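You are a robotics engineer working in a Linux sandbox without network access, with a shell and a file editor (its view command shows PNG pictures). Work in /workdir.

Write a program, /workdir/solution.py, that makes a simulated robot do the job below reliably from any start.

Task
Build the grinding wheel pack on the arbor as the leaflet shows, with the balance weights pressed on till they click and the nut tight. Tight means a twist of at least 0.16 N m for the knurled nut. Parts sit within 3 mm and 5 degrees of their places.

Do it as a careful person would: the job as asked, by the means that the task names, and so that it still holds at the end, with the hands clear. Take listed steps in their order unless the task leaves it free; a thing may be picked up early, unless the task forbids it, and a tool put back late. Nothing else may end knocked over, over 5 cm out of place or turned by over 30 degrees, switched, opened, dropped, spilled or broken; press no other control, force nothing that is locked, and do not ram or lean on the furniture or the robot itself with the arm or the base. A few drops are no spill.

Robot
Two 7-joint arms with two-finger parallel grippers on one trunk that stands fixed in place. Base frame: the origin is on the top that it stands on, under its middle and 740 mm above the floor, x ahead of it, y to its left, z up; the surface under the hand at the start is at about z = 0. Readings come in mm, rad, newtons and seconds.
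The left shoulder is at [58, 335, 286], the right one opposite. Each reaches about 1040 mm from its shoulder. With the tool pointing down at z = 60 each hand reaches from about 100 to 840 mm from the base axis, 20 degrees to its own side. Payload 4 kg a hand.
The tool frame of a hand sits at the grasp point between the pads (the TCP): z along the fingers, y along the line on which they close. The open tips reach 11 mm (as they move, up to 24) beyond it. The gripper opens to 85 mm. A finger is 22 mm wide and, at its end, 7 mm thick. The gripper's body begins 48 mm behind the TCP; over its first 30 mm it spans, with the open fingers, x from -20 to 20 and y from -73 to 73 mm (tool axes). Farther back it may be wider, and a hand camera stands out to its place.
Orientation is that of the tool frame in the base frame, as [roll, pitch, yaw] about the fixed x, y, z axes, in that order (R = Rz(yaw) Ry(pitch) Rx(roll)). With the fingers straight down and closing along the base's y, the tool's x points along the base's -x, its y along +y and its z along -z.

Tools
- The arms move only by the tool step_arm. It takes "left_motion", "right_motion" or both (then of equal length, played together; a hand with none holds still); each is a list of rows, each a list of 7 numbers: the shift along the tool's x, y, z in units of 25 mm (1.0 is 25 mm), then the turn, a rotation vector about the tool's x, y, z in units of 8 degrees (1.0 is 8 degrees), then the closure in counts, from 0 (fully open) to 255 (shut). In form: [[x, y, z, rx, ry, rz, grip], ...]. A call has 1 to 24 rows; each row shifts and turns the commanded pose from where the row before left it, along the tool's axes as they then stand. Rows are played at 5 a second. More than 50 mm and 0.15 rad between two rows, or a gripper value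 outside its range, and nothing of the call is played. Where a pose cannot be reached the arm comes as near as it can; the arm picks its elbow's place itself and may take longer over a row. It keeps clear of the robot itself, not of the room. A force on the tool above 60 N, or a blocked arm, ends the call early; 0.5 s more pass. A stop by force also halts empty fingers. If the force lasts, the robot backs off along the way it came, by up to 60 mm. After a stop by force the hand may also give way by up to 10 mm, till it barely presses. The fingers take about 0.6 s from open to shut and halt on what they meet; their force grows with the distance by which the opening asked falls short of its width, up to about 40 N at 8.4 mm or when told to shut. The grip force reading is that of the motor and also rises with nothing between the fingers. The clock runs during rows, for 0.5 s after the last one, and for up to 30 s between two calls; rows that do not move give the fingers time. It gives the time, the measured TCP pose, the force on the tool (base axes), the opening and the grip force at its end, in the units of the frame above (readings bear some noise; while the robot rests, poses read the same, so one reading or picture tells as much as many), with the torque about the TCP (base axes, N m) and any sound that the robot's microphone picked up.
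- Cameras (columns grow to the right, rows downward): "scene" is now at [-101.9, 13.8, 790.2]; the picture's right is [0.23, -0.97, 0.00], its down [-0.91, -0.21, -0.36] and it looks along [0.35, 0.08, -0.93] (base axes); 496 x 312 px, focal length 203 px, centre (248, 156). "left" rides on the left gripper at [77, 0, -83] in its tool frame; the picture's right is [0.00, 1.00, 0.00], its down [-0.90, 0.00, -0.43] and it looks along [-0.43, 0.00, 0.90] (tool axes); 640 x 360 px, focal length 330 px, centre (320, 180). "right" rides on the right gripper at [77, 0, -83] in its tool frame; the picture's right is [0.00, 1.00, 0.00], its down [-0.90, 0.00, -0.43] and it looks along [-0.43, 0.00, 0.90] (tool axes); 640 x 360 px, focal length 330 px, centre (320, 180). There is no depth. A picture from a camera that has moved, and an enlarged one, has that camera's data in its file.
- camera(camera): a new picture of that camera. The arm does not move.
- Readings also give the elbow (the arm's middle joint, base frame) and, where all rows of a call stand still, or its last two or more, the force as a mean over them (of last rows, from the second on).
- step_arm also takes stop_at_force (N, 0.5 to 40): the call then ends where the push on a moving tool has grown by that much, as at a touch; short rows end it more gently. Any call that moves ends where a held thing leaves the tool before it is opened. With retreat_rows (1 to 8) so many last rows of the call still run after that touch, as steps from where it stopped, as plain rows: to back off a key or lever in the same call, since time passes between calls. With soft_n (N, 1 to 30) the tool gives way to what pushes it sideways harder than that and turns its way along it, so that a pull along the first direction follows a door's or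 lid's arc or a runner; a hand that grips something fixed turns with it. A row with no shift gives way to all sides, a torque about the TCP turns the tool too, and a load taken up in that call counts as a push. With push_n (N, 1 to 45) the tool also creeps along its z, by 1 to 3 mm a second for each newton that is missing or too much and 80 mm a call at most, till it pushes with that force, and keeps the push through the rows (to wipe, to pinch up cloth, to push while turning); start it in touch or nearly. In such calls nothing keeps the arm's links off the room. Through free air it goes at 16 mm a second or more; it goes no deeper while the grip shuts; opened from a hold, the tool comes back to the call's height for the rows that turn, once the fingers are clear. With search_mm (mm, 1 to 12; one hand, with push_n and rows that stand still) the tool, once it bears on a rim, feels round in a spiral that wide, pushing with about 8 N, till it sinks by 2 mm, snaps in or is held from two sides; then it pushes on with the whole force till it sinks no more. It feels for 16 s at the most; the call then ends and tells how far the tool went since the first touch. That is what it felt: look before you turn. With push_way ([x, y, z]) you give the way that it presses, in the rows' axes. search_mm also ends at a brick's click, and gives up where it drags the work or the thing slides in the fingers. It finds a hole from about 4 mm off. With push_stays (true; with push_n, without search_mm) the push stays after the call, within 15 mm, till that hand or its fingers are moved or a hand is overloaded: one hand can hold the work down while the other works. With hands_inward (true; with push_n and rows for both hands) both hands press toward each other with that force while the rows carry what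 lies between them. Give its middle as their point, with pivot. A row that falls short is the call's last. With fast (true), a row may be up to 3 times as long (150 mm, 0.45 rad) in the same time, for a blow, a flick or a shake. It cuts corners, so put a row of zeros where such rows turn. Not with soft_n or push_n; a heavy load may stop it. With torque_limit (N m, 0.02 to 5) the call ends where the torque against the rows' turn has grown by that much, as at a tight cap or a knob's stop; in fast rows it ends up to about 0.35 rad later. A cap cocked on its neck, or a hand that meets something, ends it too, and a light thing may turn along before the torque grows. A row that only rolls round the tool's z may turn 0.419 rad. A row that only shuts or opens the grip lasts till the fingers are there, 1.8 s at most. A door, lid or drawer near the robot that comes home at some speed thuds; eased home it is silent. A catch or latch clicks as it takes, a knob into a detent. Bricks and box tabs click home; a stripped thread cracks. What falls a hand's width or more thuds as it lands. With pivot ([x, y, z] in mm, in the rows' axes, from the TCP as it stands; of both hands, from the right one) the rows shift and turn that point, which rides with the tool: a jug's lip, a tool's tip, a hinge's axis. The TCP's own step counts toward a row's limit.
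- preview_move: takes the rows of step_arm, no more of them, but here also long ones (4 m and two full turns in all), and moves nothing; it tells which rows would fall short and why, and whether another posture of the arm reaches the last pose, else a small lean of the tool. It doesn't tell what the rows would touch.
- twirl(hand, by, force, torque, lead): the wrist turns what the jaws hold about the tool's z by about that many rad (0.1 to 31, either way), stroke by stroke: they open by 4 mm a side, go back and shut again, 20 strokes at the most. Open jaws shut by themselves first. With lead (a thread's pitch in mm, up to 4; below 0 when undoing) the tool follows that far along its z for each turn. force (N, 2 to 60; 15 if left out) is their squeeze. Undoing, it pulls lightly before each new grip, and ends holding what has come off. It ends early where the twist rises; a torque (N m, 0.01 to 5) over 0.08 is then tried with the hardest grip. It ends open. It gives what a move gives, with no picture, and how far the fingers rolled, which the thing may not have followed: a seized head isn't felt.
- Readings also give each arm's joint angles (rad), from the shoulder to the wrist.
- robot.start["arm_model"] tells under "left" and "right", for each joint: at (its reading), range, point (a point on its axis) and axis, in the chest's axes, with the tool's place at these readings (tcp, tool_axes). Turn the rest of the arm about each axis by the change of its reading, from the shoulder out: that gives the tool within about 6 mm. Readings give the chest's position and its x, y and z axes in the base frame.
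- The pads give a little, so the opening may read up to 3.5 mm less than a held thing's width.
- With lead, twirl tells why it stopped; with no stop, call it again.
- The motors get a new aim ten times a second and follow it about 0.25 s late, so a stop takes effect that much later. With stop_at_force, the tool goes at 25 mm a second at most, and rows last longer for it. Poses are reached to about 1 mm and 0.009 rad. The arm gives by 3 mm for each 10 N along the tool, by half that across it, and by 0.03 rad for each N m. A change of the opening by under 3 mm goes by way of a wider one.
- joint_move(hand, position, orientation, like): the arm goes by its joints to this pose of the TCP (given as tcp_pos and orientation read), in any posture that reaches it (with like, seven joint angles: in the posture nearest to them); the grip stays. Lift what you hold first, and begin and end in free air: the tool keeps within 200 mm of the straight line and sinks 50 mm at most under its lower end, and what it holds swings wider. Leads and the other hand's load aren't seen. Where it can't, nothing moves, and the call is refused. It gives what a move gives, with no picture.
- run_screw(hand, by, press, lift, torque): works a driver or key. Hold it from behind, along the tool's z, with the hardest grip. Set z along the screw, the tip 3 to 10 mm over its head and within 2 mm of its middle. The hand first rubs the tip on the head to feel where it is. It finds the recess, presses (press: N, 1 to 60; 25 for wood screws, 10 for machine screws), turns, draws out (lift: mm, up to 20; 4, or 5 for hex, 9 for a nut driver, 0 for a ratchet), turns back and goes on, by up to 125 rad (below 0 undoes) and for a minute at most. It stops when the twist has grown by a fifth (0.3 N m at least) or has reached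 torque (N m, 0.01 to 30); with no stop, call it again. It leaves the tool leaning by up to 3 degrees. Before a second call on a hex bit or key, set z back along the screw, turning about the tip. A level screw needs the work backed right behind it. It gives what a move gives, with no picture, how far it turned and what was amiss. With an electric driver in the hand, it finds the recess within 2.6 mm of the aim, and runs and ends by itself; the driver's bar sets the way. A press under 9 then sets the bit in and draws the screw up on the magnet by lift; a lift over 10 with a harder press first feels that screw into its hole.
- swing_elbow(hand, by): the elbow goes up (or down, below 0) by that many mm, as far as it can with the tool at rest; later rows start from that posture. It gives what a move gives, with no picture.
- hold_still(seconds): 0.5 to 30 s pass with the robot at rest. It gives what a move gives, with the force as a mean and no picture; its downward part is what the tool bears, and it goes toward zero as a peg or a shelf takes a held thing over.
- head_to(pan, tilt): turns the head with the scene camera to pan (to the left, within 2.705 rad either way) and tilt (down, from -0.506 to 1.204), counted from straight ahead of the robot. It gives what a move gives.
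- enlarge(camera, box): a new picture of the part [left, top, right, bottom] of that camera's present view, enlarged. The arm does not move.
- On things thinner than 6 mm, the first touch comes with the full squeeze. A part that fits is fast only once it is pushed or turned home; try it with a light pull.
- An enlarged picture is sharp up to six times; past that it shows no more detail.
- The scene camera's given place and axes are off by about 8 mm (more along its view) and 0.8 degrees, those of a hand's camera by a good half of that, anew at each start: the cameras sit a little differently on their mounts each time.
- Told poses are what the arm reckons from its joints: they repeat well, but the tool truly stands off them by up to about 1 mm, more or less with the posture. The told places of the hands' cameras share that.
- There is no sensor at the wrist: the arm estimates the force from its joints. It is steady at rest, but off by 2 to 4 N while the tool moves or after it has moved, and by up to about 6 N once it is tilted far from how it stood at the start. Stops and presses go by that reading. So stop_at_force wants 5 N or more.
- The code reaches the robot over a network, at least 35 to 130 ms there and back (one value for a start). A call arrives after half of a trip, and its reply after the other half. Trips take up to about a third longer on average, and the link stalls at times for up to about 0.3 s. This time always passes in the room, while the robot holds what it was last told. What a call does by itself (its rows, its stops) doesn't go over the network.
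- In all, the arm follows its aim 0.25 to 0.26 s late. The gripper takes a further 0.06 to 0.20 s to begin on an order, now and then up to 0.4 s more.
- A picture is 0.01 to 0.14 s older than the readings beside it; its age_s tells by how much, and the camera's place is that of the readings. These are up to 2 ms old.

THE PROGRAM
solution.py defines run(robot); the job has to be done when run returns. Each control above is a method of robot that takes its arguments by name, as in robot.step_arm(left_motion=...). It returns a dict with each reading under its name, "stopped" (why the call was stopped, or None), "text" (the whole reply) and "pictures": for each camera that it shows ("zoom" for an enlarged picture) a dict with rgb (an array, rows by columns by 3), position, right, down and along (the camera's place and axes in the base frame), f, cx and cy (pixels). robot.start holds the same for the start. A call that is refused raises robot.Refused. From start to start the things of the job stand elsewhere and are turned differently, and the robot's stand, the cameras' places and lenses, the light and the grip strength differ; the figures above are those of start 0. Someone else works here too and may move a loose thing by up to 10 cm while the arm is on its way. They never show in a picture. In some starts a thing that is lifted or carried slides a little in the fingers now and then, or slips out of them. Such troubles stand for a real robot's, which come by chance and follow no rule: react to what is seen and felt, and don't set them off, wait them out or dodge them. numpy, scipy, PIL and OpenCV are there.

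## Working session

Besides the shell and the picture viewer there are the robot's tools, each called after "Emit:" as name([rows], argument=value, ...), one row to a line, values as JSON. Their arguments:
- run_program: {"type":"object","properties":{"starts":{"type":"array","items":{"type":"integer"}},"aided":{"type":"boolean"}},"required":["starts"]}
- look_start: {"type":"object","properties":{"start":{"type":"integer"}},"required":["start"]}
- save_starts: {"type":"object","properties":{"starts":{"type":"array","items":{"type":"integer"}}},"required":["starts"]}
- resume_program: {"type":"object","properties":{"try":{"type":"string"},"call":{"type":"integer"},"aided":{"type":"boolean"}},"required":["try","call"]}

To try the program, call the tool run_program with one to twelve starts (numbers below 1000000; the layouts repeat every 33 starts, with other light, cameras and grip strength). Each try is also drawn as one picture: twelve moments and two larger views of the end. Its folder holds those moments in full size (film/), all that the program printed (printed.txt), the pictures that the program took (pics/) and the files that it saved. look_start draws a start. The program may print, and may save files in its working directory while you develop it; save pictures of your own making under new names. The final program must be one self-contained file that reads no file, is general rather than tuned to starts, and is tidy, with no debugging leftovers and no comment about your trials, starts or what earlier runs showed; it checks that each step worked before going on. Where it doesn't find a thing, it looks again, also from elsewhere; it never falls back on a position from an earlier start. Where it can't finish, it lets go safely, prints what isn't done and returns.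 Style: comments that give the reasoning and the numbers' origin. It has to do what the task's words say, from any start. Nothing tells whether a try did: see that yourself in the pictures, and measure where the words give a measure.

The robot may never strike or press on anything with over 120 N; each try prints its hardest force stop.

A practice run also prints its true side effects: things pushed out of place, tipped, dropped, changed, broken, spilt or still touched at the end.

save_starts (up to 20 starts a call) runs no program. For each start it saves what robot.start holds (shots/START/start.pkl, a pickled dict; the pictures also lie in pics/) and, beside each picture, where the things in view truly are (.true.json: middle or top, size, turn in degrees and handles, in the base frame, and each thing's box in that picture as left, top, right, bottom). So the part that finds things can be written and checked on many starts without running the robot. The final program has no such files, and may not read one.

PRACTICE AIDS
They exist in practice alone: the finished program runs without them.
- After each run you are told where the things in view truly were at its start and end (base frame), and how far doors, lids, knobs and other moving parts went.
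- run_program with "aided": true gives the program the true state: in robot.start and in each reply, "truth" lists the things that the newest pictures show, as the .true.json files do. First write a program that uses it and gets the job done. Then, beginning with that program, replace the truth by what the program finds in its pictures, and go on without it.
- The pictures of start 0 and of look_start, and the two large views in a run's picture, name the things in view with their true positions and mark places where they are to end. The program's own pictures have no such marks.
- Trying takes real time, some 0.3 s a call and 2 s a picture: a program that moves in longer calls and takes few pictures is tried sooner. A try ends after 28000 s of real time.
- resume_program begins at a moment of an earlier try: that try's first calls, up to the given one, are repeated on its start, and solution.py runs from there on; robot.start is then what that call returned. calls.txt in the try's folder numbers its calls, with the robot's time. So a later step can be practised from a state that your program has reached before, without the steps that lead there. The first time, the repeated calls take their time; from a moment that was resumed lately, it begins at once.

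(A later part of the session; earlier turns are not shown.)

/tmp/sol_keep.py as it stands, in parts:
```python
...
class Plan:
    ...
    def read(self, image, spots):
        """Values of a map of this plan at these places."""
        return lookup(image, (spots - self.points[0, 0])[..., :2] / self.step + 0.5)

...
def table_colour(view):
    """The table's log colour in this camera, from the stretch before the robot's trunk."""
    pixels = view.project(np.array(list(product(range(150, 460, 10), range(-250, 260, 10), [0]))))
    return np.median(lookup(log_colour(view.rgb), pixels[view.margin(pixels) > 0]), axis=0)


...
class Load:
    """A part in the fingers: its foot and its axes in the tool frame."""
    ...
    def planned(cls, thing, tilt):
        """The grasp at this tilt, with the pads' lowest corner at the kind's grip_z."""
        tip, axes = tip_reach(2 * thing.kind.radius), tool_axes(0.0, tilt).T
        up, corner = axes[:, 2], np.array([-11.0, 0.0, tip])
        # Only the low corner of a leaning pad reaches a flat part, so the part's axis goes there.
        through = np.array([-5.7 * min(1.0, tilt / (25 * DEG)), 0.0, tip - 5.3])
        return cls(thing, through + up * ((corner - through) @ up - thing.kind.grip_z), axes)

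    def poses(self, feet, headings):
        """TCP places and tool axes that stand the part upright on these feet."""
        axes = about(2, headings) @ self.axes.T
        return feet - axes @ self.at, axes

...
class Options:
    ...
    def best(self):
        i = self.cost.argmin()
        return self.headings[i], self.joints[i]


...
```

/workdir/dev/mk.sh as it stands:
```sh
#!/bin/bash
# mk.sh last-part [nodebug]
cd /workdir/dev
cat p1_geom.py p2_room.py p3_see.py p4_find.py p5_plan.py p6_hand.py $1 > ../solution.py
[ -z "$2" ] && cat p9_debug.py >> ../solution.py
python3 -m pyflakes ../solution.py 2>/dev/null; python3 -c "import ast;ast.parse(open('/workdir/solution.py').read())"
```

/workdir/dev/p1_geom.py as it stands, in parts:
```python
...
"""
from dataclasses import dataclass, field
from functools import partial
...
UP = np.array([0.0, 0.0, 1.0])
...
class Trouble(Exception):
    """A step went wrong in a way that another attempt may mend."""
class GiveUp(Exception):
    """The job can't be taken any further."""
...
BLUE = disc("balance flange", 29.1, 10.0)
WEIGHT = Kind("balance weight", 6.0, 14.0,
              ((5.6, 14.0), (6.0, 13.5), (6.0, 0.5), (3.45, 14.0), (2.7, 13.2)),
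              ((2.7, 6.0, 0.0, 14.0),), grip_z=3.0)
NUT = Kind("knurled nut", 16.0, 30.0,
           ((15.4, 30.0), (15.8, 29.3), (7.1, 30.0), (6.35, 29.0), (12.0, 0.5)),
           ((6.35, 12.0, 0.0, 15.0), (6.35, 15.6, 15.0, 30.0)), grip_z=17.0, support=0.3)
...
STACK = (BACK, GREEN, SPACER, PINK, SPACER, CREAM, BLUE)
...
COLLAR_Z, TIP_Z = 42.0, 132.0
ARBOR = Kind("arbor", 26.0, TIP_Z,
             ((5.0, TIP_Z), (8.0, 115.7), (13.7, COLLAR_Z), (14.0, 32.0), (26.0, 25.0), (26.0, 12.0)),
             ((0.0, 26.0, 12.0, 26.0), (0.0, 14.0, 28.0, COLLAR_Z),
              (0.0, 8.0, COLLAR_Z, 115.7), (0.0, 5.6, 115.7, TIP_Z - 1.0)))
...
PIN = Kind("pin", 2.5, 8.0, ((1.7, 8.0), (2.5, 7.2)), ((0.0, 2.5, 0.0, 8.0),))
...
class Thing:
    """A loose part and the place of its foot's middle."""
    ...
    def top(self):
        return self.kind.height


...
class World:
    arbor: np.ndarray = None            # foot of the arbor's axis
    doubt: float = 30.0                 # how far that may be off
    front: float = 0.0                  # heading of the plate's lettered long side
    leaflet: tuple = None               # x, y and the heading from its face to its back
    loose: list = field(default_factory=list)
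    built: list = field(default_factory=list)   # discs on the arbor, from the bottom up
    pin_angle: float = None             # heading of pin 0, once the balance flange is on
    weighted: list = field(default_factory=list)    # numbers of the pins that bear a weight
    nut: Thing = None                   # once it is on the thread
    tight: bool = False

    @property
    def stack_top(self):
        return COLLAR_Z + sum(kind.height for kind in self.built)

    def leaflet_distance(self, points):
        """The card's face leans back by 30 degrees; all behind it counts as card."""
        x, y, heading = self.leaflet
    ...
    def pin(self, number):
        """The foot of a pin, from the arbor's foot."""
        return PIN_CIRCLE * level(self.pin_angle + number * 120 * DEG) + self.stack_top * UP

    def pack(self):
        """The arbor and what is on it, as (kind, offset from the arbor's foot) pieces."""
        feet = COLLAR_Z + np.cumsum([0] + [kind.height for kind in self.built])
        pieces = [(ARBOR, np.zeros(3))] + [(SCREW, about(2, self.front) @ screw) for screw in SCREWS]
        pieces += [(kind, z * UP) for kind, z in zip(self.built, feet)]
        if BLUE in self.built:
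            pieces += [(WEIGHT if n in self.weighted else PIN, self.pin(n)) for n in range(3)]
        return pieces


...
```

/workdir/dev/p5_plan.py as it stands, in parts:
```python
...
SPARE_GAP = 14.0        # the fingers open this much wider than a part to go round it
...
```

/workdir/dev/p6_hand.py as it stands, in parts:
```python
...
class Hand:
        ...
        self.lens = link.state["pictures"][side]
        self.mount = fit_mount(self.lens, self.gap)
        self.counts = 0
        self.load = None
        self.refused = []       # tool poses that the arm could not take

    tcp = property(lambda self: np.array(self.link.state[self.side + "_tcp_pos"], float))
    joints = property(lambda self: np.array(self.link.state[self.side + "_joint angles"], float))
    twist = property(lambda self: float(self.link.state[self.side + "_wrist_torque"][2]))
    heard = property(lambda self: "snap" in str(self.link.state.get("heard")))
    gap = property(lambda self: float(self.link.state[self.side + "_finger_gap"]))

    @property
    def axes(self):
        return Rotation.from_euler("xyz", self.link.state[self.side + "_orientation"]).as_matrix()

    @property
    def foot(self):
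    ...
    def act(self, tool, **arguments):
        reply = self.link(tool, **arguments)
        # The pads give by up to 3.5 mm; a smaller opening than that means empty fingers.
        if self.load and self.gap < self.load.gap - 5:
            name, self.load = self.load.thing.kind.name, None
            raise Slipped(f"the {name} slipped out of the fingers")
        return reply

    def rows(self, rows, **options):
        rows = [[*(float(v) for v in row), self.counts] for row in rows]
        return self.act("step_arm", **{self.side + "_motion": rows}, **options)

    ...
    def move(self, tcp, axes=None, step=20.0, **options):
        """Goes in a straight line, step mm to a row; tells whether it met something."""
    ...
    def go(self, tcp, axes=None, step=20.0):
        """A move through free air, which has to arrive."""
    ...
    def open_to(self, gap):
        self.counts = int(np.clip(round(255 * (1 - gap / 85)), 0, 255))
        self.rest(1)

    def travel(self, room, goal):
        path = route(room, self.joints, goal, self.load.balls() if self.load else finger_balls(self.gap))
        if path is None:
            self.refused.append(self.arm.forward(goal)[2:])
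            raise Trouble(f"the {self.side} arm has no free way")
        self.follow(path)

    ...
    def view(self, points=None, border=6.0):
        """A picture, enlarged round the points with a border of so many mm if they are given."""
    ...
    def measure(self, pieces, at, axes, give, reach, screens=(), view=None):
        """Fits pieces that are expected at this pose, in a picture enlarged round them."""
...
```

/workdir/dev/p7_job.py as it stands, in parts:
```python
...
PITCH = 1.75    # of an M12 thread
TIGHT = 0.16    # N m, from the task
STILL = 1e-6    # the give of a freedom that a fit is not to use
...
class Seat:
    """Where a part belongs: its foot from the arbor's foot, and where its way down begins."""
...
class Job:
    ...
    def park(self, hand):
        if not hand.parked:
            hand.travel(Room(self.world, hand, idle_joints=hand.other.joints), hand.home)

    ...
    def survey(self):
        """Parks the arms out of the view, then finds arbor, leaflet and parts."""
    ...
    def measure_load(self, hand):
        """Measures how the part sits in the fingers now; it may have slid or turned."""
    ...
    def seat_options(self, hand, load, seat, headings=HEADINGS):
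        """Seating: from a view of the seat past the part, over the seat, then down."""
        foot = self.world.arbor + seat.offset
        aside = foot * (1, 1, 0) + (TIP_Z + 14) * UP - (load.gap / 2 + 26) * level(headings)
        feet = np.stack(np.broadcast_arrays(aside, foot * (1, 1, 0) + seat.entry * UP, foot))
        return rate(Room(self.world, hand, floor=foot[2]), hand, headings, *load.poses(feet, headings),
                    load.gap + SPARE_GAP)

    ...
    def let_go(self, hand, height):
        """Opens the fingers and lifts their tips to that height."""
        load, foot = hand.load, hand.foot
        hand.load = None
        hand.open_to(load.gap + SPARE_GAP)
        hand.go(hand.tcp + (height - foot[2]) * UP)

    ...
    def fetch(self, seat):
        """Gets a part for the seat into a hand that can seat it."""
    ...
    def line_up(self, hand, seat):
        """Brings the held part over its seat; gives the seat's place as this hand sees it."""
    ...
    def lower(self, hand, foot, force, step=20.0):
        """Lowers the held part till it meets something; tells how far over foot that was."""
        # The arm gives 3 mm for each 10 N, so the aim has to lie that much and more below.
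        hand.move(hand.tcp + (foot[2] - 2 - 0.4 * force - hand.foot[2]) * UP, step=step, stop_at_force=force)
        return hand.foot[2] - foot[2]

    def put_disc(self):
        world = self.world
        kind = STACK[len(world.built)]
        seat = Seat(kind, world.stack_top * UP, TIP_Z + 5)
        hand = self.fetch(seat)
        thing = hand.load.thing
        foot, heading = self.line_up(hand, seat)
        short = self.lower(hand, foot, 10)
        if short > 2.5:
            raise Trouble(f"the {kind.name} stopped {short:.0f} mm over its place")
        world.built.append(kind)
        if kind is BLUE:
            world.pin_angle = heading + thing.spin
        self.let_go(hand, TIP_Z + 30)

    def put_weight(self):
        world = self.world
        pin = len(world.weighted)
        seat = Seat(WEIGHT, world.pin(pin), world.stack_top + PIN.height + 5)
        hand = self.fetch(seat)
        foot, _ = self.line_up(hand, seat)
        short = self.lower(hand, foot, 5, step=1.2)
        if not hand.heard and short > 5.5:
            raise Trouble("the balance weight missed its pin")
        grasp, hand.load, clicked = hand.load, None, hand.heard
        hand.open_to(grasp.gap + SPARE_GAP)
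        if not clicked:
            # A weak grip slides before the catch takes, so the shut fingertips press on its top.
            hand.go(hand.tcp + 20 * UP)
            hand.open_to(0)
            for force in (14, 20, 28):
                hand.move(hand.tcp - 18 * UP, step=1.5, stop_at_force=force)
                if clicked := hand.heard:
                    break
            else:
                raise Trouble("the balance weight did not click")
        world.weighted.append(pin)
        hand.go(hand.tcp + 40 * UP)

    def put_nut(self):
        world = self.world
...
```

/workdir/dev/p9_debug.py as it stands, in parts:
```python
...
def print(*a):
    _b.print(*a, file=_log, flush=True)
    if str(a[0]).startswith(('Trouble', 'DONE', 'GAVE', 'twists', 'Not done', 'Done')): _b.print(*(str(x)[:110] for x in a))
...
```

```bash
cd /workdir; python3 - <<'EOF'
import re
p='dev/p1_geom.py'; s=open(p).read()
s=s.replace("""    nut: Thing = None                   # once it is on the thread
""","""    nut_z: float = None                 # height of the nut's foot, once it is on the thread
""")
s=s.replace("""            pieces += [(WEIGHT if n in self.weighted else PIN, self.pin(n)) for n in range(3)]
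        return pieces
""","""            pieces += [(WEIGHT if n < self.weights else PIN, self.pin(n)) for n in range(3)]
        return pieces if self.nut_z is None else pieces + [(NUT, self.nut_z * UP)]
""")
s=s.replace("""    weighted: list = field(default_factory=list)    # numbers of the pins that bear a weight
""","""    weights: int = 0                    # how many pins bear their weight
""")
s=s.replace("""((2.7, 6.0, 0.0, 14.0),), grip_z=3.0)""","""((2.7, 6.0, 0.0, 14.0),), grip_z=3.0, support=0.4)""")
open(p,'w').write(s)

p='dev/p7_job.py'; s=open(p).read()
i=s.index("    def put_disc(self):")
s=s[:i]+'''    def put_disc(self):
        world = self.world
        kind = STACK[len(world.built)]
        seat = Seat(kind, world.stack_top * UP, TIP_Z + 5)
        hand = self.fetch(seat)
        thing = hand.load.thing
        foot, heading = self.line_up(hand, seat)
        # A brush against the shaft can pass for the seat, so a stop too high gets a firmer try.
        if all(self.lower(hand, foot, force) > 2.5 for force in (10, 15)):
            raise Trouble(f"the {kind.name} stopped short of its place")
        self.let_go(hand, TIP_Z + 30)
        found = hand.measure([(kind, np.zeros(3))], foot, np.eye(3), [1, 1, 3, 0.03, 0.03, STILL], 4,
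                             [(ARBOR, -seat.offset)])
        if found.support < kind.support or np.linalg.norm(found.at - foot) > 3:
            raise Trouble(f"the {kind.name} does not lie in its place")
        world.built.append(kind)
        if kind is BLUE:
            world.pin_angle = heading + thing.spin

    def put_weight(self):
        world = self.world
        seat = Seat(WEIGHT, world.pin(world.weights), world.stack_top + PIN.height + 5)
        hand = self.fetch(seat)
        foot, _ = self.line_up(hand, seat)
        for force in (7, 10):
            self.lower(hand, foot, force, step=1.2)
            if clicked := hand.heard:
                break
        else:
            self.measure_load(hand)
            if hand.foot[2] - foot[2] > PIN.height - 2.5:
                raise Trouble("the balance weight missed its pin")
        grasp, hand.load = hand.load, None
        hand.open_to(grasp.gap + SPARE_GAP)
        if not clicked:
            # A weak grip slides before the catch takes, so the shut fingertips press on its top.
            hand.go(hand.tcp + 20 * UP)
            hand.open_to(0)
            for force in (14, 20, 28):
                hand.move(hand.tcp - 18 * UP, step=1.5, stop_at_force=force)
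                if hand.heard:
                    break
            else:
                raise Trouble("the balance weight did not click")
        world.weights += 1
        hand.go(hand.tcp + 40 * UP)

    def put_nut(self):
        """Stands the nut on the thread's tip; the fingers stay round it."""
        world = self.world
        seat = Seat(NUT, world.stack_top * UP, TIP_Z + 5)
        hand = self.fetch(seat)
        foot, _ = self.line_up(hand, seat)
        self.lower(hand, foot, 6, step=1.5)
        if hand.foot[2] > TIP_Z + 1:
            raise Trouble("the knurled nut did not take the thread's tip")
        world.nut_z, hand.load = hand.foot[2], None

    def reach_nut(self):
        """Measures the nut on its thread and has a hand's fingers round it; gives that hand."""
        world = self.world
        grasp = Load.planned(Thing(NUT, world.arbor), 0.0)
        foot = world.arbor + world.nut_z * UP
        hand = min(self.hands, key=lambda hand: np.linalg.norm(hand.tcp - foot))
        if np.linalg.norm(hand.tcp + hand.axes @ grasp.at - foot) > 10:
            seat = Seat(NUT, world.nut_z * UP, TIP_Z + NUT.height)
            options = {hand: self.seat_options(hand, grasp, seat) for hand in self.hands}
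            hand = min(self.hands, key=lambda hand: options[hand].cost.min())
            heading, joints = options[hand].best()
            self.travel(hand, joints)
            hand.open_to(grasp.gap + SPARE_GAP)
            hand.go(hand.tcp + 20 * UP)
            hand.go(*grasp.poses(foot + 25 * UP, heading))
        found = hand.measure([(NUT, np.zeros(3))], foot, np.eye(3), [2, 2, 3, 0.02, 0.02, STILL], 7)
        if found.support < NUT.support:
            world.nut_z = None
            raise Trouble("the knurled nut is not on the thread")
        world.nut_z = found.at[2]
        tcp = found.at - hand.axes @ grasp.at
        if np.linalg.norm(tcp - hand.tcp) > 2.5:
            hand.move(tcp, stop_at_force=8)
        return hand

    def tighten(self):
        world = self.world
        hand = self.reach_nut()
        for _ in range(8):
            turns = (world.nut_z - world.stack_top) / PITCH + 1
            met = hand.twirl(min(31.0, 2 * np.pi * turns), 0.75 * TIGHT, lead=PITCH)
            hand = self.reach_nut()
            if met and world.nut_z < world.stack_top + 3:
                break
        else:
            raise Trouble("the knurled nut does not run down")
        # The aim is half as much again as the task's twist.  A weak grip slips short of that;
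        # brisk turns then add some, and twirl's own gauge tells whether it is enough.
        if not hand.twirl(0.6, 1.5 * TIGHT):
            sixth = np.tile([0, 0, 0, 0, 0, 20 / 8], (3, 1))
            for _ in range(2):
                hand.open_to(2 * NUT.radius + SPARE_GAP)
                hand.rows(-sixth)
                hand.open_to(0)
                hand.rows(sixth, torque_limit=3 * TIGHT)
            if not hand.twirl(0.3, TIGHT + 0.01):
                raise Trouble("the knurled nut does not come tight")
        world.tight = True
        hand.open_to(2 * NUT.radius + SPARE_GAP)
        hand.go(hand.tcp + 60 * UP)

    def back_off(self):
        """After trouble: empty fingers open a little, and any low hand rises straight up."""
        for hand in self.hands:
            if hand.load is None and hand.gap < 60 and not hand.parked:
                hand.open_to(hand.gap + SPARE_GAP)
            near_arbor = np.linalg.norm((hand.tcp - self.world.arbor)[:2]) < 90
            rise = (TIP_Z + 65 if near_arbor else 100) - hand.tcp[2]
            if rise > 0:
                hand.move(hand.tcp + rise * UP, step=10.0)

    def steps_left(self):
        """The leaflet's steps that are still to do, as (what, method)."""
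        world = self.world
        return ([(f"put on the {kind.name}", self.put_disc) for kind in STACK[len(world.built):]]
                + [("press on a balance weight", self.put_weight)] * (3 - world.weights)
                + [("put on the knurled nut", self.put_nut)] * (world.nut_z is None)
                + [("tighten the knurled nut", self.tighten)] * (not world.tight))

    def build(self):
        self.survey()
        for hand in self.hands:
            self.table[hand.side] = table_colour(hand.view())
        troubles, upset = Counter(), False
        while steps := self.steps_left():
            what, step = steps[0]
            try:
                if upset:
                    self.back_off()
                else:
                    print(f"Next: {what}.")
                    self.missed = None
                step()
                upset = False
            except Trouble as trouble:
                print(f"Trouble: {trouble}.")
                troubles[len(steps)] += 1
                upset = True
                if troubles[len(steps)] > 7:
                    raise GiveUp(trouble) from None
        for hand in self.hands:
            self.park(hand)


def run(robot):
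    job = Job(robot)
    try:
        job.build()
        print("DONE", job.world.tight)
    except GiveUp as reason:
        print("GAVE UP", reason)
'''
open(p,'w').write(s)
p='dev/p1_geom.py'; s=open(p).read()
s=s.replace("from dataclasses import","from collections import Counter\nfrom dataclasses import")
open(p,'w').write(s)
p='dev/p6_hand.py'; s=open(p).read()
s=s.replace('''    twist = property(lambda self: float(self.link.state[self.side + "_wrist_torque"][2]))
''','')
s=s.replace('''    def travel(self, room, goal):''','''    def twirl(self, by, torque, **options):
        """Turns what stands between the fingers; tells whether the twist rose to that torque."""
        reply = self.act("twirl", hand=self.side, by=float(by), torque=torque, **options)
        self.counts = int(255 * (1 - self.gap / 85))
        return "torque" in str(reply["stopped"])

    def travel(self, room, goal):''')
open(p,'w').write(s)
EOF
dev/mk.sh p7_job.py; grep -n "twist" dev/p7_job.py dev/p6_hand.py
```

```text
dev/p7_job.py:443:        # The aim is half as much again as the task's twist.  A weak grip slips short of that;
dev/p6_hand.py:108:        """Turns what stands between the fingers; tells whether the twist rose to that torque."""
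```

Emit:
run_program(starts=[7,8,9,10,11,12,13,14,15,16,17,18])

```text
start 7: the program ran to its end; ended at 623 s after 373 calls; force stops 0; side effects: none; picture: runs/025_start7/film.png
truly, at the start (base frame, mm): back flange middle [265.0, -23.0, 5.0], turned -89.0 degrees; abrasive wheel middle [844.0, -36.0, 7.0], turned 91.0 degrees; spacer ring middle [596.0, -136.0, 5.0], turned 93.0 degrees; abrasive wheel middle [243.0, 150.0, 7.0], turned -66.0 degrees; spacer ring middle [767.0, 123.0, 5.0], turned 147.0 degrees; abrasive wheel middle [434.0, 105.0, 7.0], turned -65.0 degrees; balance flange middle [566.0, 125.0, 9.0], turned 28.0 degrees; balance weight middle [773.0, -5.0, 7.0], turned -93.0 degrees; balance weight middle [770.0, -222.0, 7.0], turned 37.0 degrees; balance weight middle [477.0, -50.0, 7.0], turned 120.0 degrees; knurled nut middle [409.0, -35.0, 15.0], turned 80.0 degrees; leaflet middle [541.0, 290.0, 133.0], turned 2.0 degrees
truly, at the end (base frame, mm): abrasive wheel middle [580.0, -20.0, 58.0], turned 91.0 degrees; abrasive wheel middle [580.0, -20.0, 80.0], turned -81.0 degrees; abrasive wheel middle [580.0, -20.0, 102.0], turned -66.0 degrees; balance flange middle [580.0, -20.0, 117.0], turned 0.0 degrees; balance weight middle [560.0, -9.0, 125.0], turned -151.0 degrees; balance weight middle [600.0, -8.0, 125.0], turned 53.0 degrees; balance weight middle [580.0, -43.0, 125.0], turned 120.0 degrees; knurled nut middle [580.0, -20.0, 134.0], turned 58.0 degrees
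Trouble: the back flange slipped out of the fingers.
Trouble: the pink wheel does not sit in the fingers as it should.
Trouble: the pink wheel slipped out of the fingers.
Trouble: the cream wheel slipped out of the fingers.
DONE True

start 8: the program ran to its end; ended at 563 s after 559 calls; force stops 0; side effects: none; picture: runs/025_start8/film.png
truly, at the start (base frame, mm): back flange middle [288.0, -62.0, 5.0], turned 119.0 degrees; abrasive wheel middle [435.0, -114.0, 7.0], turned -115.0 degrees; spacer ring middle [273.0, 90.0, 5.0], turned 156.0 degrees; abrasive wheel middle [161.0, 19.0, 7.0], turned -82.0 degrees; spacer ring middle [705.0, -50.0, 5.0], turned -180.0 degrees; abrasive wheel middle [236.0, -203.0, 7.0], turned 23.0 degrees; balance flange middle [546.0, -187.0, 9.0], turned -13.0 degrees; balance weight middle [568.0, -79.0, 7.0], turned -113.0 degrees; balance weight middle [490.0, 90.0, 7.0], turned -35.0 degrees; balance weight middle [369.0, -17.0, 7.0], turned 125.0 degrees; knurled nut middle [304.0, 22.0, 15.0], turned 85.0 degrees; leaflet middle [532.0, 255.0, 133.0], turned -4.0 degrees
truly, at the end (base frame, mm): back flange middle [480.0, -19.0, 47.0], turned 86.0 degrees; abrasive wheel middle [480.0, -20.0, 58.0], turned -145.0 degrees; spacer ring middle [480.0, -20.0, 91.0], turned 97.0 degrees; spacer ring middle [480.0, -20.0, 69.0], turned 165.0 degrees; abrasive wheel middle [480.0, -20.0, 102.0], turned -66.0 degrees; balance flange middle [480.0, -20.0, 117.0], turned 1.0 degrees; balance weight middle [481.0, -42.0, 125.0], turned -98.0 degrees; balance weight middle [460.0, -9.0, 125.0], turned -49.0 degrees; balance weight middle [500.0, -8.0, 125.0], turned 125.0 degrees; knurled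 nut middle [248.0, 3.0, 15.0], turned 66.0 degrees; leaflet middle [532.0, 255.0, 133.0], turned -4.0 degrees
Trouble: the knurled nut slipped out of the fingers.
Trouble: the knurled nut is not between the fingers.
Trouble: the knurled nut is not between the fingers.
Trouble: the knurled nut is not between the fingers.
Trouble: the knurled nut is not between the fingers.
Trouble: the knurled nut is not between the fingers.
Trouble: the knurled nut could not be picked up.
Trouble: the knurled nut is not between the fingers.
GAVE UP the knurled nut is not between the fingers

start 9: the program crashed; ended at 3 s after 2 calls; force stops 0; side effects: none; picture: runs/025_start9/film.png
truly, at the start (base frame, mm): back flange middle [134.0, -266.0, 5.0], turned -174.0 degrees; abrasive wheel middle [270.0, -18.0, 7.0], turned -42.0 degrees; spacer ring middle [183.0, 2.0, 5.0], turned 25.0 degrees; abrasive wheel middle [383.0, -102.0, 7.0], turned -52.0 degrees; spacer ring middle [178.0, -92.0, 5.0], turned -178.0 degrees; abrasive wheel middle [90.0, -62.0, 7.0], turned -173.0 degrees; balance flange middle [409.0, -199.0, 9.0], turned 177.0 degrees; knurled nut middle [261.0, 109.0, 15.0], turned 22.0 degrees; leaflet middle [572.0, -45.0, 133.0], turned -88.0 degrees
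truly, at the end (base frame, mm): back flange middle [134.0, -266.0, 5.0], turned -174.0 degrees; abrasive wheel middle [270.0, -18.0, 7.0], turned -42.0 degrees; spacer ring middle [183.0, 2.0, 5.0], turned 25.0 degrees; abrasive wheel middle [383.0, -102.0, 7.0], turned -52.0 degrees; spacer ring middle [178.0, -92.0, 5.0], turned -178.0 degrees; abrasive wheel middle [90.0, -62.0, 7.0], turned -173.0 degrees; balance flange middle [409.0, -199.0, 9.0], turned 177.0 degrees; knurled nut middle [261.0, 109.0, 15.0], turned 22.0 degrees; leaflet middle [572.0, -45.0, 133.0], turned -88.0 degrees
Traceback (most recent call last):
  File "solution.py", line 1548, in run
    job.build()
    ~~~~~~~~~^^
  File "solution.py", line 1521, in build
    self.survey()
    ~~~~~~~~~~~^^
  File "solution.py", line 1136, in survey
    hand.go(hand.tcp + 75 * UP)     # well over the leaflet, wherever it stands
    ~~~~~~~^^^^^^^^^^^^^^^^^^^^
  File "solution.py", line 979, in go
    raise Trouble(f"the {self.side} hand did not get where it was sent")
<run_path>.Trouble: the left hand did not get where it was sent

start 10: the program ran to its end; ended at 526 s after 299 calls; force stops 0; side effects: none; picture: runs/025_start10/film.png
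truly, at the start (base frame, mm): back flange middle [703.0, -39.0, 5.0], turned -121.0 degrees; abrasive wheel middle [746.0, -187.0, 7.0], turned -116.0 degrees; spacer ring middle [207.0, -32.0, 5.0], turned -161.0 degrees; abrasive wheel middle [558.0, -206.0, 7.0], turned 41.0 degrees; spacer ring middle [751.0, 56.0, 5.0], turned 10.0 degrees; abrasive wheel middle [442.0, -255.0, 7.0], turned 17.0 degrees; balance flange middle [955.0, -1.0, 9.0], turned 90.0 degrees; balance weight middle [401.0, 80.0, 7.0], turned -66.0 degrees; balance weight middle [476.0, 30.0, 7.0], turned 55.0 degrees; balance weight middle [493.0, 117.0, 7.0], turned 106.0 degrees; knurled nut middle [459.0, -43.0, 15.0], turned -118.0 degrees; leaflet middle [566.0, 285.0, 133.0], turned 11.0 degrees
truly, at the end (base frame, mm): back flange middle [580.0, -20.0, 47.0], turned -106.0 degrees; abrasive wheel middle [580.0, -20.0, 58.0], turned -101.0 degrees; spacer ring middle [580.0, -20.0, 91.0], turned 79.0 degrees; abrasive wheel middle [580.0, -19.0, 80.0], turned 99.0 degrees; abrasive wheel middle [580.0, -20.0, 102.0], turned 109.0 degrees; balance flange middle [580.0, -20.0, 117.0], turned 121.0 degrees; balance weight middle [599.0, -8.0, 125.0], turned -96.0 degrees; balance weight middle [560.0, -9.0, 125.0], turned -20.0 degrees; balance weight middle [580.0, -43.0, 125.0], turned 152.0 degrees; knurled nut middle [580.0, -20.0, 134.0], turned -143.0 degrees
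Trouble: the back flange is not between the fingers.
DONE True

start 11: the program ran to its end; ended at 537 s after 310 calls; force stops 0; side effects: none; picture: runs/025_start11/film.png
truly, at the start (base frame, mm): back flange middle [236.0, -119.0, 5.0], turned -58.0 degrees; abrasive wheel middle [569.0, -145.0, 7.0], turned -173.0 degrees; spacer ring middle [299.0, -39.0, 5.0], turned 145.0 degrees; abrasive wheel middle [86.0, -169.0, 7.0], turned -140.0 degrees; spacer ring middle [574.0, 61.0, 5.0], turned 0.0 degrees; abrasive wheel middle [437.0, -146.0, 7.0], turned 132.0 degrees; balance flange middle [773.0, -136.0, 9.0], turned -74.0 degrees; balance weight middle [652.0, 47.0, 7.0], turned 51.0 degrees; balance weight middle [508.0, 77.0, 7.0], turned -135.0 degrees; balance weight middle [532.0, 122.0, 7.0], turned -110.0 degrees; knurled nut middle [359.0, -25.0, 15.0], turned 3.0 degrees; leaflet middle [428.0, 290.0, 133.0], turned 8.0 degrees
truly, at the end (base frame, mm): abrasive wheel middle [480.0, -19.0, 58.0], turned -142.0 degrees; abrasive wheel middle [480.0, -20.0, 80.0], turned -80.0 degrees; abrasive wheel middle [480.0, -20.0, 102.0], turned 132.0 degrees; balance flange middle [480.0, -20.0, 117.0], turned -119.0 degrees; balance weight middle [499.0, -8.0, 125.0], turned 97.0 degrees; balance weight middle [481.0, -42.0, 125.0], turned 165.0 degrees; balance weight middle [460.0, -9.0, 125.0], turned 176.0 degrees; knurled nut middle [480.0, -20.0, 134.0], turned 55.0 degrees
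Trouble: the spacer ring is not between the fingers.
DONE True

start 12: the program ran to its end; ended at 543 s after 310 calls; force stops 0; side effects: none; picture: runs/025_start12/film.png
truly, at the start (base frame, mm): back flange middle [668.0, -131.0, 5.0], turned 59.0 degrees; abrasive wheel middle [800.0, 110.0, 7.0], turned 91.0 degrees; spacer ring middle [346.0, 124.0, 5.0], turned -82.0 degrees; abrasive wheel middle [354.0, -159.0, 7.0], turned 164.0 degrees; spacer ring middle [531.0, -180.0, 5.0], turned 26.0 degrees; abrasive wheel middle [434.0, -7.0, 7.0], turned 129.0 degrees; balance flange middle [693.0, -235.0, 9.0], turned 131.0 degrees; balance weight middle [480.0, -112.0, 7.0], turned -35.0 degrees; balance weight middle [708.0, 37.0, 7.0], turned -33.0 degrees; balance weight middle [482.0, 120.0, 7.0], turned 63.0 degrees; knurled nut middle [588.0, 93.0, 15.0], turned 53.0 degrees; leaflet middle [580.0, 295.0, 133.0], turned 5.0 degrees
truly, at the end (base frame, mm): abrasive wheel middle [580.0, -20.0, 58.0], turned 91.0 degrees; abrasive wheel middle [580.0, -20.0, 80.0], turned 101.0 degrees; abrasive wheel middle [580.0, -20.0, 102.0], turned 113.0 degrees; balance flange middle [580.0, -20.0, 117.0], turned -121.0 degrees; balance weight middle [560.0, -8.0, 125.0], turned -21.0 degrees; balance weight middle [579.0, -43.0, 125.0], turned -93.0 degrees; balance weight middle [600.0, -9.0, 125.0], turned 49.0 degrees; knurled nut middle [580.0, -20.0, 134.0], turned 46.0 degrees
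Trouble: the balance flange slipped out of the fingers.
DONE True

start 13: the program ran to its end; ended at 523 s after 275 calls; force stops 0; side effects: none; picture: runs/025_start13/film.png
truly, at the start (base frame, mm): back flange middle [382.0, -233.0, 5.0], turned 173.0 degrees; abrasive wheel middle [592.0, -12.0, 7.0], turned 159.0 degrees; spacer ring middle [442.0, -105.0, 5.0], turned -180.0 degrees; abrasive wheel middle [154.0, 103.0, 7.0], turned 100.0 degrees; spacer ring middle [667.0, -75.0, 5.0], turned 14.0 degrees; abrasive wheel middle [399.0, 58.0, 7.0], turned 37.0 degrees; balance flange middle [468.0, -204.0, 9.0], turned -99.0 degrees; balance weight middle [741.0, 139.0, 7.0], turned 27.0 degrees; balance weight middle [780.0, -89.0, 7.0], turned -133.0 degrees; balance weight middle [506.0, 66.0, 7.0], turned 124.0 degrees; knurled nut middle [307.0, -27.0, 15.0], turned 81.0 degrees; leaflet middle [441.0, 291.0, 133.0], turned 4.0 degrees
truly, at the end (base frame, mm): abrasive wheel middle [480.0, -20.0, 58.0], turned 158.0 degrees; abrasive wheel middle [480.0, -20.0, 80.0], turned -171.0 degrees; abrasive wheel middle [480.0, -20.0, 102.0], turned 52.0 degrees; balance flange middle [480.0, -20.0, 117.0], turned -121.0 degrees; balance weight middle [500.0, -9.0, 125.0], turned 57.0 degrees; balance weight middle [460.0, -8.0, 125.0], turned -134.0 degrees; balance weight middle [479.0, -42.0, 125.0], turned 124.0 degrees; knurled nut middle [480.0, -20.0, 134.0], turned 117.0 degrees
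DONE True

start 14: the program crashed; ended at 4 s after 2 calls; force stops 0; side effects: none; picture: runs/025_start14/film.png
truly, at the start (base frame, mm): back flange middle [135.0, 48.0, 5.0], turned 117.0 degrees; abrasive wheel middle [348.0, -148.0, 7.0], turned -37.0 degrees; spacer ring middle [170.0, -55.0, 5.0], turned 14.0 degrees; abrasive wheel middle [39.0, 124.0, 7.0], turned -100.0 degrees; spacer ring middle [141.0, -131.0, 5.0], turned -141.0 degrees; abrasive wheel middle [263.0, 144.0, 7.0], turned 28.0 degrees; balance flange middle [177.0, -352.0, 9.0], turned -55.0 degrees; balance weight middle [270.0, -300.0, 7.0], turned -158.0 degrees; knurled nut middle [305.0, -26.0, 15.0], turned 124.0 degrees; leaflet middle [538.0, -259.0, 133.0], turned -87.0 degrees
truly, at the end (base frame, mm): back flange middle [135.0, 48.0, 5.0], turned 117.0 degrees; abrasive wheel middle [348.0, -148.0, 7.0], turned -37.0 degrees; spacer ring middle [170.0, -55.0, 5.0], turned 14.0 degrees; abrasive wheel middle [39.0, 124.0, 7.0], turned -100.0 degrees; spacer ring middle [141.0, -131.0, 5.0], turned -141.0 degrees; abrasive wheel middle [263.0, 144.0, 7.0], turned 28.0 degrees; balance flange middle [177.0, -352.0, 9.0], turned -55.0 degrees; balance weight middle [270.0, -300.0, 7.0], turned -158.0 degrees; knurled nut middle [305.0, -26.0, 15.0], turned 124.0 degrees; leaflet middle [538.0, -259.0, 133.0], turned -87.0 degrees
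Traceback (most recent call last):
  File "solution.py", line 1548, in run
    job.build()
    ~~~~~~~~~^^
  File "solution.py", line 1521, in build
    self.survey()
    ~~~~~~~~~~~^^
  File "solution.py", line 1136, in survey
    hand.go(hand.tcp + 75 * UP)     # well over the leaflet, wherever it stands
    ~~~~~~~^^^^^^^^^^^^^^^^^^^^
  File "solution.py", line 979, in go
    raise Trouble(f"the {self.side} hand did not get where it was sent")
<run_path>.Trouble: the left hand did not get where it was sent

start 15: the program ran to its end; ended at 526 s after 277 calls; force stops 0; side effects: none; picture: runs/025_start15/film.png
truly, at the start (base frame, mm): back flange middle [252.0, -37.0, 5.0], turned 150.0 degrees; abrasive wheel middle [739.0, -273.0, 7.0], turned 79.0 degrees; spacer ring middle [363.0, 71.0, 5.0], turned 74.0 degrees; abrasive wheel middle [618.0, -124.0, 7.0], turned -46.0 degrees; spacer ring middle [728.0, 0.0, 5.0], turned -37.0 degrees; abrasive wheel middle [565.0, 97.0, 7.0], turned 74.0 degrees; balance flange middle [881.0, -54.0, 9.0], turned -137.0 degrees; balance weight middle [465.0, -77.0, 7.0], turned -106.0 degrees; balance weight middle [451.0, 40.0, 7.0], turned -117.0 degrees; balance weight middle [730.0, -92.0, 7.0], turned 57.0 degrees; knurled nut middle [451.0, -224.0, 15.0], turned 77.0 degrees; leaflet middle [529.0, 255.0, 133.0], turned 0.0 degrees
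truly, at the end (base frame, mm): back flange middle [580.0, -20.0, 47.0], turned 61.0 degrees; abrasive wheel middle [580.0, -20.0, 58.0], turned 109.0 degrees; spacer ring middle [580.0, -20.0, 69.0], turned 105.0 degrees; abrasive wheel middle [580.0, -20.0, 80.0], turned -91.0 degrees; spacer ring middle [580.0, -20.0, 91.0], turned -52.0 degrees; abrasive wheel middle [580.0, -20.0, 102.0], turned 44.0 degrees; balance flange middle [580.0, -20.0, 117.0], turned -120.0 degrees; balance weight middle [580.0, -43.0, 125.0], turned 14.0 degrees; balance weight middle [599.0, -8.0, 125.0], turned -132.0 degrees; balance weight middle [560.0, -9.0, 125.0], turned 12.0 degrees; knurled nut middle [580.0, -20.0, 134.0], turned 53.0 degrees
DONE True

start 16: the program ran to its end; ended at 531 s after 292 calls; force stops 0; side effects: none; picture: runs/025_start16/film.png
truly, at the start (base frame, mm): back flange middle [902.0, 31.0, 5.0], turned -6.0 degrees; abrasive wheel middle [650.0, 28.0, 7.0], turned 110.0 degrees; spacer ring middle [581.0, 143.0, 5.0], turned 124.0 degrees; abrasive wheel middle [803.0, 64.0, 7.0], turned 44.0 degrees; spacer ring middle [398.0, 2.0, 5.0], turned -127.0 degrees; abrasive wheel middle [701.0, -81.0, 7.0], turned 74.0 degrees; balance flange middle [544.0, -98.0, 9.0], turned 162.0 degrees; balance weight middle [348.0, 31.0, 7.0], turned 122.0 degrees; balance weight middle [463.0, 96.0, 7.0], turned 63.0 degrees; balance weight middle [381.0, 134.0, 7.0], turned 108.0 degrees; knurled nut middle [677.0, 168.0, 15.0], turned 98.0 degrees; leaflet middle [585.0, -264.0, 133.0], turned -175.0 degrees
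truly, at the end (base frame, mm): back flange middle [520.0, 20.0, 47.0], turned -22.0 degrees; abrasive wheel middle [520.0, 20.0, 58.0], turned 109.0 degrees; spacer ring middle [520.0, 20.0, 69.0], turned 154.0 degrees; abrasive wheel middle [520.0, 20.0, 80.0], turned 15.0 degrees; abrasive wheel middle [520.0, 20.0, 102.0], turned 26.0 degrees; balance flange middle [520.0, 20.0, 117.0], turned 179.0 degrees; balance weight middle [520.0, 43.0, 125.0], turned 78.0 degrees; balance weight middle [539.0, 8.0, 125.0], turned 93.0 degrees; balance weight middle [500.0, 9.0, 125.0], turned 78.0 degrees; knurled nut middle [520.0, 20.0, 134.0], turned 88.0 degrees
Trouble: the cream wheel is not between the fingers.
DONE True

start 17: the program ran to its end; ended at 602 s after 351 calls; force stops 0; side effects: none; picture: runs/025_start17/film.png
truly, at the start (base frame, mm): back flange middle [351.0, -132.0, 5.0], turned -142.0 degrees; abrasive wheel middle [831.0, -76.0, 7.0], turned 105.0 degrees; spacer ring middle [391.0, 50.0, 5.0], turned 169.0 degrees; abrasive wheel middle [124.0, -95.0, 7.0], turned 144.0 degrees; spacer ring middle [734.0, 104.0, 5.0], turned -108.0 degrees; abrasive wheel middle [301.0, 63.0, 7.0], turned -41.0 degrees; balance flange middle [562.0, -201.0, 9.0], turned -138.0 degrees; balance weight middle [743.0, 53.0, 7.0], turned -94.0 degrees; balance weight middle [455.0, 80.0, 7.0], turned -140.0 degrees; balance weight middle [640.0, 36.0, 7.0], turned 6.0 degrees; knurled nut middle [219.0, -72.0, 15.0], turned 155.0 degrees; leaflet middle [457.0, 268.0, 133.0], turned -10.0 degrees
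truly, at the end (base frame, mm): back flange middle [480.0, -20.0, 47.0], turned -112.0 degrees; abrasive wheel middle [480.0, -20.0, 58.0], turned 95.0 degrees; spacer ring middle [480.0, -20.0, 91.0], turned -146.0 degrees; abrasive wheel middle [480.0, -20.0, 80.0], turned -21.0 degrees; spacer ring middle [480.0, -20.0, 69.0], turned -154.0 degrees; abrasive wheel middle [480.0, -20.0, 102.0], turned -86.0 degrees; balance flange middle [480.0, -20.0, 117.0], turned -120.0 degrees; balance weight middle [500.0, -9.0, 125.0], turned -94.0 degrees; balance weight middle [480.0, -43.0, 125.0], turned -35.0 degrees; balance weight middle [460.0, -8.0, 125.0], turned -69.0 degrees; knurled nut middle [480.0, -20.0, 134.0], turned 83.0 degrees
Trouble: the back flange stopped short of its place.
Trouble: the green wheel is not between the fingers.
Trouble: the green wheel slipped out of the fingers.
Trouble: the balance flange slipped out of the fingers.
DONE True

start 18: the program ran to its end; ended at 538 s after 299 calls; force stops 0; side effects: none; picture: runs/025_start18/film.png
truly, at the start (base frame, mm): back flange middle [366.0, -12.0, 5.0], turned 167.0 degrees; abrasive wheel middle [723.0, 62.0, 7.0], turned 62.0 degrees; spacer ring middle [275.0, -138.0, 5.0], turned 58.0 degrees; abrasive wheel middle [551.0, 126.0, 7.0], turned 170.0 degrees; spacer ring middle [654.0, -206.0, 5.0], turned 92.0 degrees; abrasive wheel middle [730.0, -43.0, 7.0], turned -80.0 degrees; balance flange middle [897.0, -45.0, 9.0], turned -29.0 degrees; balance weight middle [842.0, 41.0, 7.0], turned 122.0 degrees; balance weight middle [559.0, -123.0, 7.0], turned -168.0 degrees; balance weight middle [612.0, 99.0, 7.0], turned 42.0 degrees; knurled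 nut middle [374.0, 110.0, 15.0], turned 100.0 degrees; leaflet middle [564.0, 291.0, 133.0], turned 5.0 degrees
truly, at the end (base frame, mm): back flange middle [580.0, -20.0, 47.0], turned 108.0 degrees; abrasive wheel middle [580.0, -20.0, 58.0], turned 19.0 degrees; spacer ring middle [580.0, -20.0, 91.0], turned -34.0 degrees; abrasive wheel middle [580.0, -20.0, 80.0], turned 140.0 degrees; spacer ring middle [580.0, -20.0, 69.0], turned 93.0 degrees; abrasive wheel middle [580.0, -20.0, 102.0], turned -81.0 degrees; balance flange middle [580.0, -19.0, 117.0], turned 0.0 degrees; balance weight middle [560.0, -8.0, 125.0], turned 62.0 degrees; balance weight middle [600.0, -8.0, 125.0], turned -169.0 degrees; balance weight middle [580.0, -42.0, 125.0], turned 147.0 degrees; knurled nut middle [580.0, -20.0, 134.0], turned 16.0 degrees
DONE True
```

```bash
cd /workdir; for s in 9 14; do cat runs/025_start$s/log.txt | cut -c1-400; cat runs/025_start$s/calls.txt | cut -c1-600; done; grep -n -A28 "nut slipped" runs/025_start8/log.txt | cut -c1-200
```

```text
  #1 2.7 step_arm l  [457.5, -43.5, 451.3] F[-1.9, -0.8, -0.2] T0.09 gap 85.0/0.0  
  #2 3.4 step_arm l  [456.6, -42.6, 454.0] F[-2.0, -1.1, -0.3] T-0.02 gap 85.0/0.1  
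1 2.7 s step_arm
2 3.4 s step_arm
  #1 3.0 step_arm l  [538.8, -65.1, 369.4] F[-0.2, -0.6, 1.0] T-0.01 gap 85.1/0.1  
  #2 3.7 step_arm l  [537.7, -64.9, 372.1] F[0.2, -0.6, 0.5] T-0.13 gap 85.1/0.0  
1 3.0 s step_arm
2 3.7 s step_arm
249:Trouble: the knurled nut slipped out of the fingers.
250-  #253 299.9 step_arm r  [444.1, -40.9, 184.8] F[0.9, 1.5, -0.7] T-0.1 gap 36.9/0.1  
251-  #254 300.9 step_arm r  [443.6, -41.2, 197.0] F[-2.0, -0.4, -1.5] T-0.09 gap 36.9/0.0  
252-  #255 305.1 joint_move r  [389.7, -14.7, 227.1] F[0.1, 0.1, -0.5] T0.0 gap 36.9/0.1  dq 0.03
253-  #256 309.3 joint_move r  [334.1, 14.0, 271.4] F[-0.9, 1.0, -1.7] T-0.02 gap 36.9/0.0  dq 0.04
254-   scan right [481.27 -19.32   0.  ] [('knurled n', 249, 4, 8.0)]
255-   plan right knurled nut [248.7    4.04   0.  ] tilt 0 cost 7.2 head 135 None
256-  #267 316.1 joint_move r  [248.9, 3.8, 125.1] F[0.1, -0.6, -1.4] T-0.06 gap 36.9/0.1  dq 0.02
257-  #268 317.1 step_arm r  [248.9, 3.8, 125.0] F[0.2, -0.3, -1.3] T-0.09 gap 46.0/0.1  
258-   fit083 sup 0.18 at [248.69   7.34   0.03] moved [1.48 2.99 0.03] turned [-0.02 -0.01  0.  ]
259-  #271 321.1 joint_move r  [278.5, -3.7, 271.2] F[-0.1, 0.2, -1.0] T-0.09 gap 46.0/0.1  dq 0.01
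260-   scan right [481.27 -19.32   0.  ] [('knurled n', 248, 4, 8.0)]
261-   plan right knurled nut [247.57   4.     0.  ] tilt 0 cost 7.2 head 135 None
262-  #282 327.7 joint_move r  [247.9, 4.0, 125.1] F[-0.3, 0.7, -1.8] T0.13 gap 46.0/0.1  dq 0.04
263-  #283 328.5 step_arm r  [248.0, 4.1, 125.3] F[-0.2, 0.7, -1.7] T0.12 gap 46.0/0.0  
264-   fit084 sup 0.20 at [248.72   7.52   0.16] moved [1.69 3.26 0.16] turned [-0.01 -0.    0.  ]
265-  #286 332.5 joint_move r  [278.0, -3.6, 271.0] F[-0.2, 0.6, -2.5] T0.0 gap 46.0/0.0  dq 0.02
266-   scan right [481.27 -19.32   0.  ] [('knurled n', 248, 4, 8.0)]
267-   plan right knurled nut [247.53   4.05   0.  ] tilt 0 cost 7.2 head 135 None
268-  #297 339.4 joint_move r  [247.3, 3.7, 124.7] F[-1.5, 0.4, -1.6] T0.08 gap 46.0/0.0  dq 0.04
269-  #298 340.2 step_arm r  [247.5, 3.7, 124.9] F[-1.4, 0.4, -1.9] T0.12 gap 46.0/0.1  
270-   fit085 sup 0.24 at [245.41   5.1    0.09] moved [-1.49  0.74  0.09] turned [0.01 0.02 0.  ]
271-  #301 344.2 joint_move r  [278.4, -4.5, 271.1] F[-0.7, 0.0, -2.0] T-0.21 gap 46.0/0.0  dq 0.02
272-   scan right [481.27 -19.32   0.  ] [('knurled n', 248, 4, 8.0)]
273-   plan right knurled nut [247.58   3.99   0.  ] tilt 0 cost 7.2 head 135 None
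274-  #312 351.1 joint_move r  [247.2, 3.8, 124.8] F[-0.2, -0.2, -1.3] T0.05 gap 46.0/0.0  dq 0.03
275-  #313 351.9 step_arm r  [247.3, 3.9, 125.0] F[0.0, -0.2, -1.3] T0.05 gap 46.0/0.0  
276-   fit086 sup 0.30 at [245.08   8.71   0.08] moved [-1.88  4.38  0.08] turned [-0.01 -0.    0.  ]
277-  #316 353.4 step_arm r  [245.7, 8.9, 83.1] F[1.0, 0.3, -0.5] T0.03 gap 46.0/0.1  
```

```bash
cd /workdir; grep -h -B3 "slipped" runs/025*/log.txt | cut -c1-140; grep -B6 -A3 "does not sit\|stopped short" runs/025*/log.txt | cut -c17-200
```

```text
  #165 186.2 step_arm r  [690.4, -235.6, 93.8] F[-0.5, 0.2, -2.0] T-0.01 gap 58.1/16.5  
   fit053 sup 0.92 at [ 692.83 -235.53   70.33] moved [-0.05 -0.33 -0.35] turned [-0.23 -0.34  0.1 ]
  #167 188.8 joint_move r  [648.4, -180.0, 114.4] F[0.3, -0.4, 1.0] T0.06 gap 49.0/0.0 {'stopped': 'stopped (right hand): the held thing lef
Trouble: the balance flange slipped out of the fingers.
--
  #74 89.2 step_arm l  [787.7, -15.3, 92.6] F[-0.8, 2.6, -1.7] T0.12 gap 57.7/21.9  
   fit020 sup 0.87 at [791.33 -17.41  70.87] moved [ 0.23 -0.09  0.47] turned [ 0.02 -1.17  0.  ]
  #76 92.2 joint_move l  [595.8, 24.1, 143.8] F[-0.4, 2.4, -0.6] T-0.17 gap 52.1/1.6 {'stopped': 'stopped (left hand): the held thing left t
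Trouble: the green wheel slipped out of the fingers.
--
   fit065 sup 0.97 at [ 561.64 -201.73   -0.17] moved [ 0.17  0.32 -0.17] turned [-0.01  0.01 -0.  ]
  #225 260.7 step_arm r  [557.5, -203.0, 24.3] F[-3.6, 2.6, 2.0] T-0.41 gap 58.0/21.7  
  #226 262.6 step_arm r  [558.4, -203.6, 93.5] F[-2.7, 1.2, 0.7] T-0.26 gap 49.3/0.0 {'stopped': 'row 4 (right hand): the held thing left th
Trouble: the balance flange slipped out of the fingers.
--
  #44 47.2 step_arm l  [268.8, -15.2, 94.5] F[-4.3, 0.6, -0.7] T0.09 gap 44.0/24.8  
   fit007 sup 0.96 at [265.03 -21.7   69.72] moved [-0.16  0.15 -0.37] turned [-0.   -0.04 -0.  ]
  #46 50.0 joint_move l  [481.7, -20.0, 144.6] F[-2.4, -0.5, 0.3] T-0.24 gap 36.4/0.6 {'stopped': 'stopped (left hand): the held thing left 
Trouble: the back flange slipped out of the fingers.
--
   fit034 sup 0.14 at [245.69 150.06  69.93] moved [3.5  0.6  0.24] turned [ 0.11 -3.16  0.  ]
Trouble: the pink wheel does not sit in the fingers as it should.
  #136 162.9 step_arm l  [240.4, 145.3, 98.4] F[1.7, 0.8, 0.8] T0.22 gap 48.8/0.0 {'stopped': 'row 1 (left hand): the held thing left the to
Trouble: the pink wheel slipped out of the fingers.
--
   fit050 sup 0.78 at [433.42 104.61   0.53] moved [ 0.5  -0.07  0.53] turned [0.   0.01 0.  ]
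  #200 249.2 step_arm r  [430.5, 103.1, 25.1] F[2.7, -2.2, 0.3] T0.45 gap 57.6/20.2  
  #201 250.5 step_arm r  [430.7, 102.6, 94.3] F[1.4, -2.0, -0.9] T0.25 gap 48.8/0.0  
Trouble: the cream wheel slipped out of the fingers.
--
  #250 297.1 step_arm r  [302.7, 21.1, 110.6] F[0.5, 0.8, -2.8] T0.14 gap 31.5/34.2  
   fit082 sup 0.72 at [304.06  22.77  71.78] moved [1.35 1.59 1.28] turned [-0.05 -1.79 -0.  ]
  #252 299.0 joint_move r  [444.5, -40.7, 185.0] F[0.3, 1.3, -1.1] T-0.09 gap 22.8/0.1 {'heard': 'thud'} dq 0.01
Trouble: the knurled nut slipped out of the fingers.
/log.txt-   fit009 sup 0.80 at [482.64 -20.29  -0.82] moved [ 2.1  -1.01 -0.82] turned [-0.23 -0.35  0.14]
/log.txt-   fit010 sup 0.63 at [482.56 -20.27   0.73] moved [-0.09  0.03  0.73] turned [ 0.11 -0.06  0.14]
/log.txt-  #43 51.0 step_arm l  [478.5, -14.6, 164.7] F[-1.0, 2.7, -1.2] T0.1 gap 43.7/21.8  
/log.txt-   fit011 sup 0.97 at [482.01 -20.57 139.48] moved [ 0.02  0.   -0.57] turned [ 0.09  0.06 -0.  ]
/log.txt-  #45 53.3 step_arm l {'stop_at_force': 10} [478.1, -14.1, 135.0] F[0.1, 3.4, 0.1] T0.28 gap 43.7/21.2 {'stopped': 'row 3 (left hand): force'} 
/log.txt-  #46 54.6 step_arm l {'stop_at_force': 15} [478.3, -14.7, 134.0] F[-0.2, 3.2, 0.0] T0.18 gap 43.7/21.6 {'stopped': 'row 1 (left hand): force'} 
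/log.txt:Trouble: the back flange stopped short of its place.
/log.txt-  #47 56.5 step_arm l  [479.8, -14.8, 197.5] F[-0.9, 3.0, -1.3] T0.25 gap 43.7/21.5  
/log.txt-  #48 58.0 joint_move l  [506.7, -10.2, 208.2] F[-0.7, 4.0, -1.0] T0.24 gap 43.7/21.6  dq 0.04
/log.txt-  #49 59.5 joint_move l  [455.2, 27.7, 171.0] F[0.4, 2.3, -1.0] T0.1 gap 43.7/21.2  dq 0.03

log.txt-  #130 157.7 step_arm l  [240.6, 146.4, 49.9] F[1.5, 1.4, 0.9] T0.27 gap 72.8/0.1  
log.txt-  #131 159.3 step_arm l {'stop_at_force': 8} [240.7, 145.4, 23.5] F[0.7, 0.3, 0.2] T0.31 gap 72.8/0.1  
log.txt-   fit033 sup 0.81 at [242.28 149.32   0.58] moved [0.2  0.62 0.58] turned [ 0.   -0.01 -0.  ]
log.txt-  #133 160.4 step_arm l  [240.8, 145.5, 23.7] F[1.2, 0.5, 0.7] T0.29 gap 57.6/19.9  
log.txt-  #134 161.8 step_arm l  [240.7, 145.7, 93.4] F[1.5, 1.2, 1.7] T0.05 gap 55.5/2.7  
log.txt-   fit034 sup 0.14 at [245.69 150.06  69.93] moved [3.5  0.6  0.24] turned [ 0.11 -3.16  0.  ]
log.txt:Trouble: the pink wheel does not sit in the fingers as it should.
log.txt-  #136 162.9 step_arm l  [240.4, 145.3, 98.4] F[1.7, 0.8, 0.8] T0.22 gap 48.8/0.0 {'stopped': 'row 1 (left hand): the held thing left the tool'} 
log.txt-Trouble: the pink wheel slipped out of the fingers.
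log.txt-  #137 164.1 step_arm l  [240.4, 145.3, 98.3] F[1.6, 1.1, 0.7] T0.23 gap 62.8/0.1  
```

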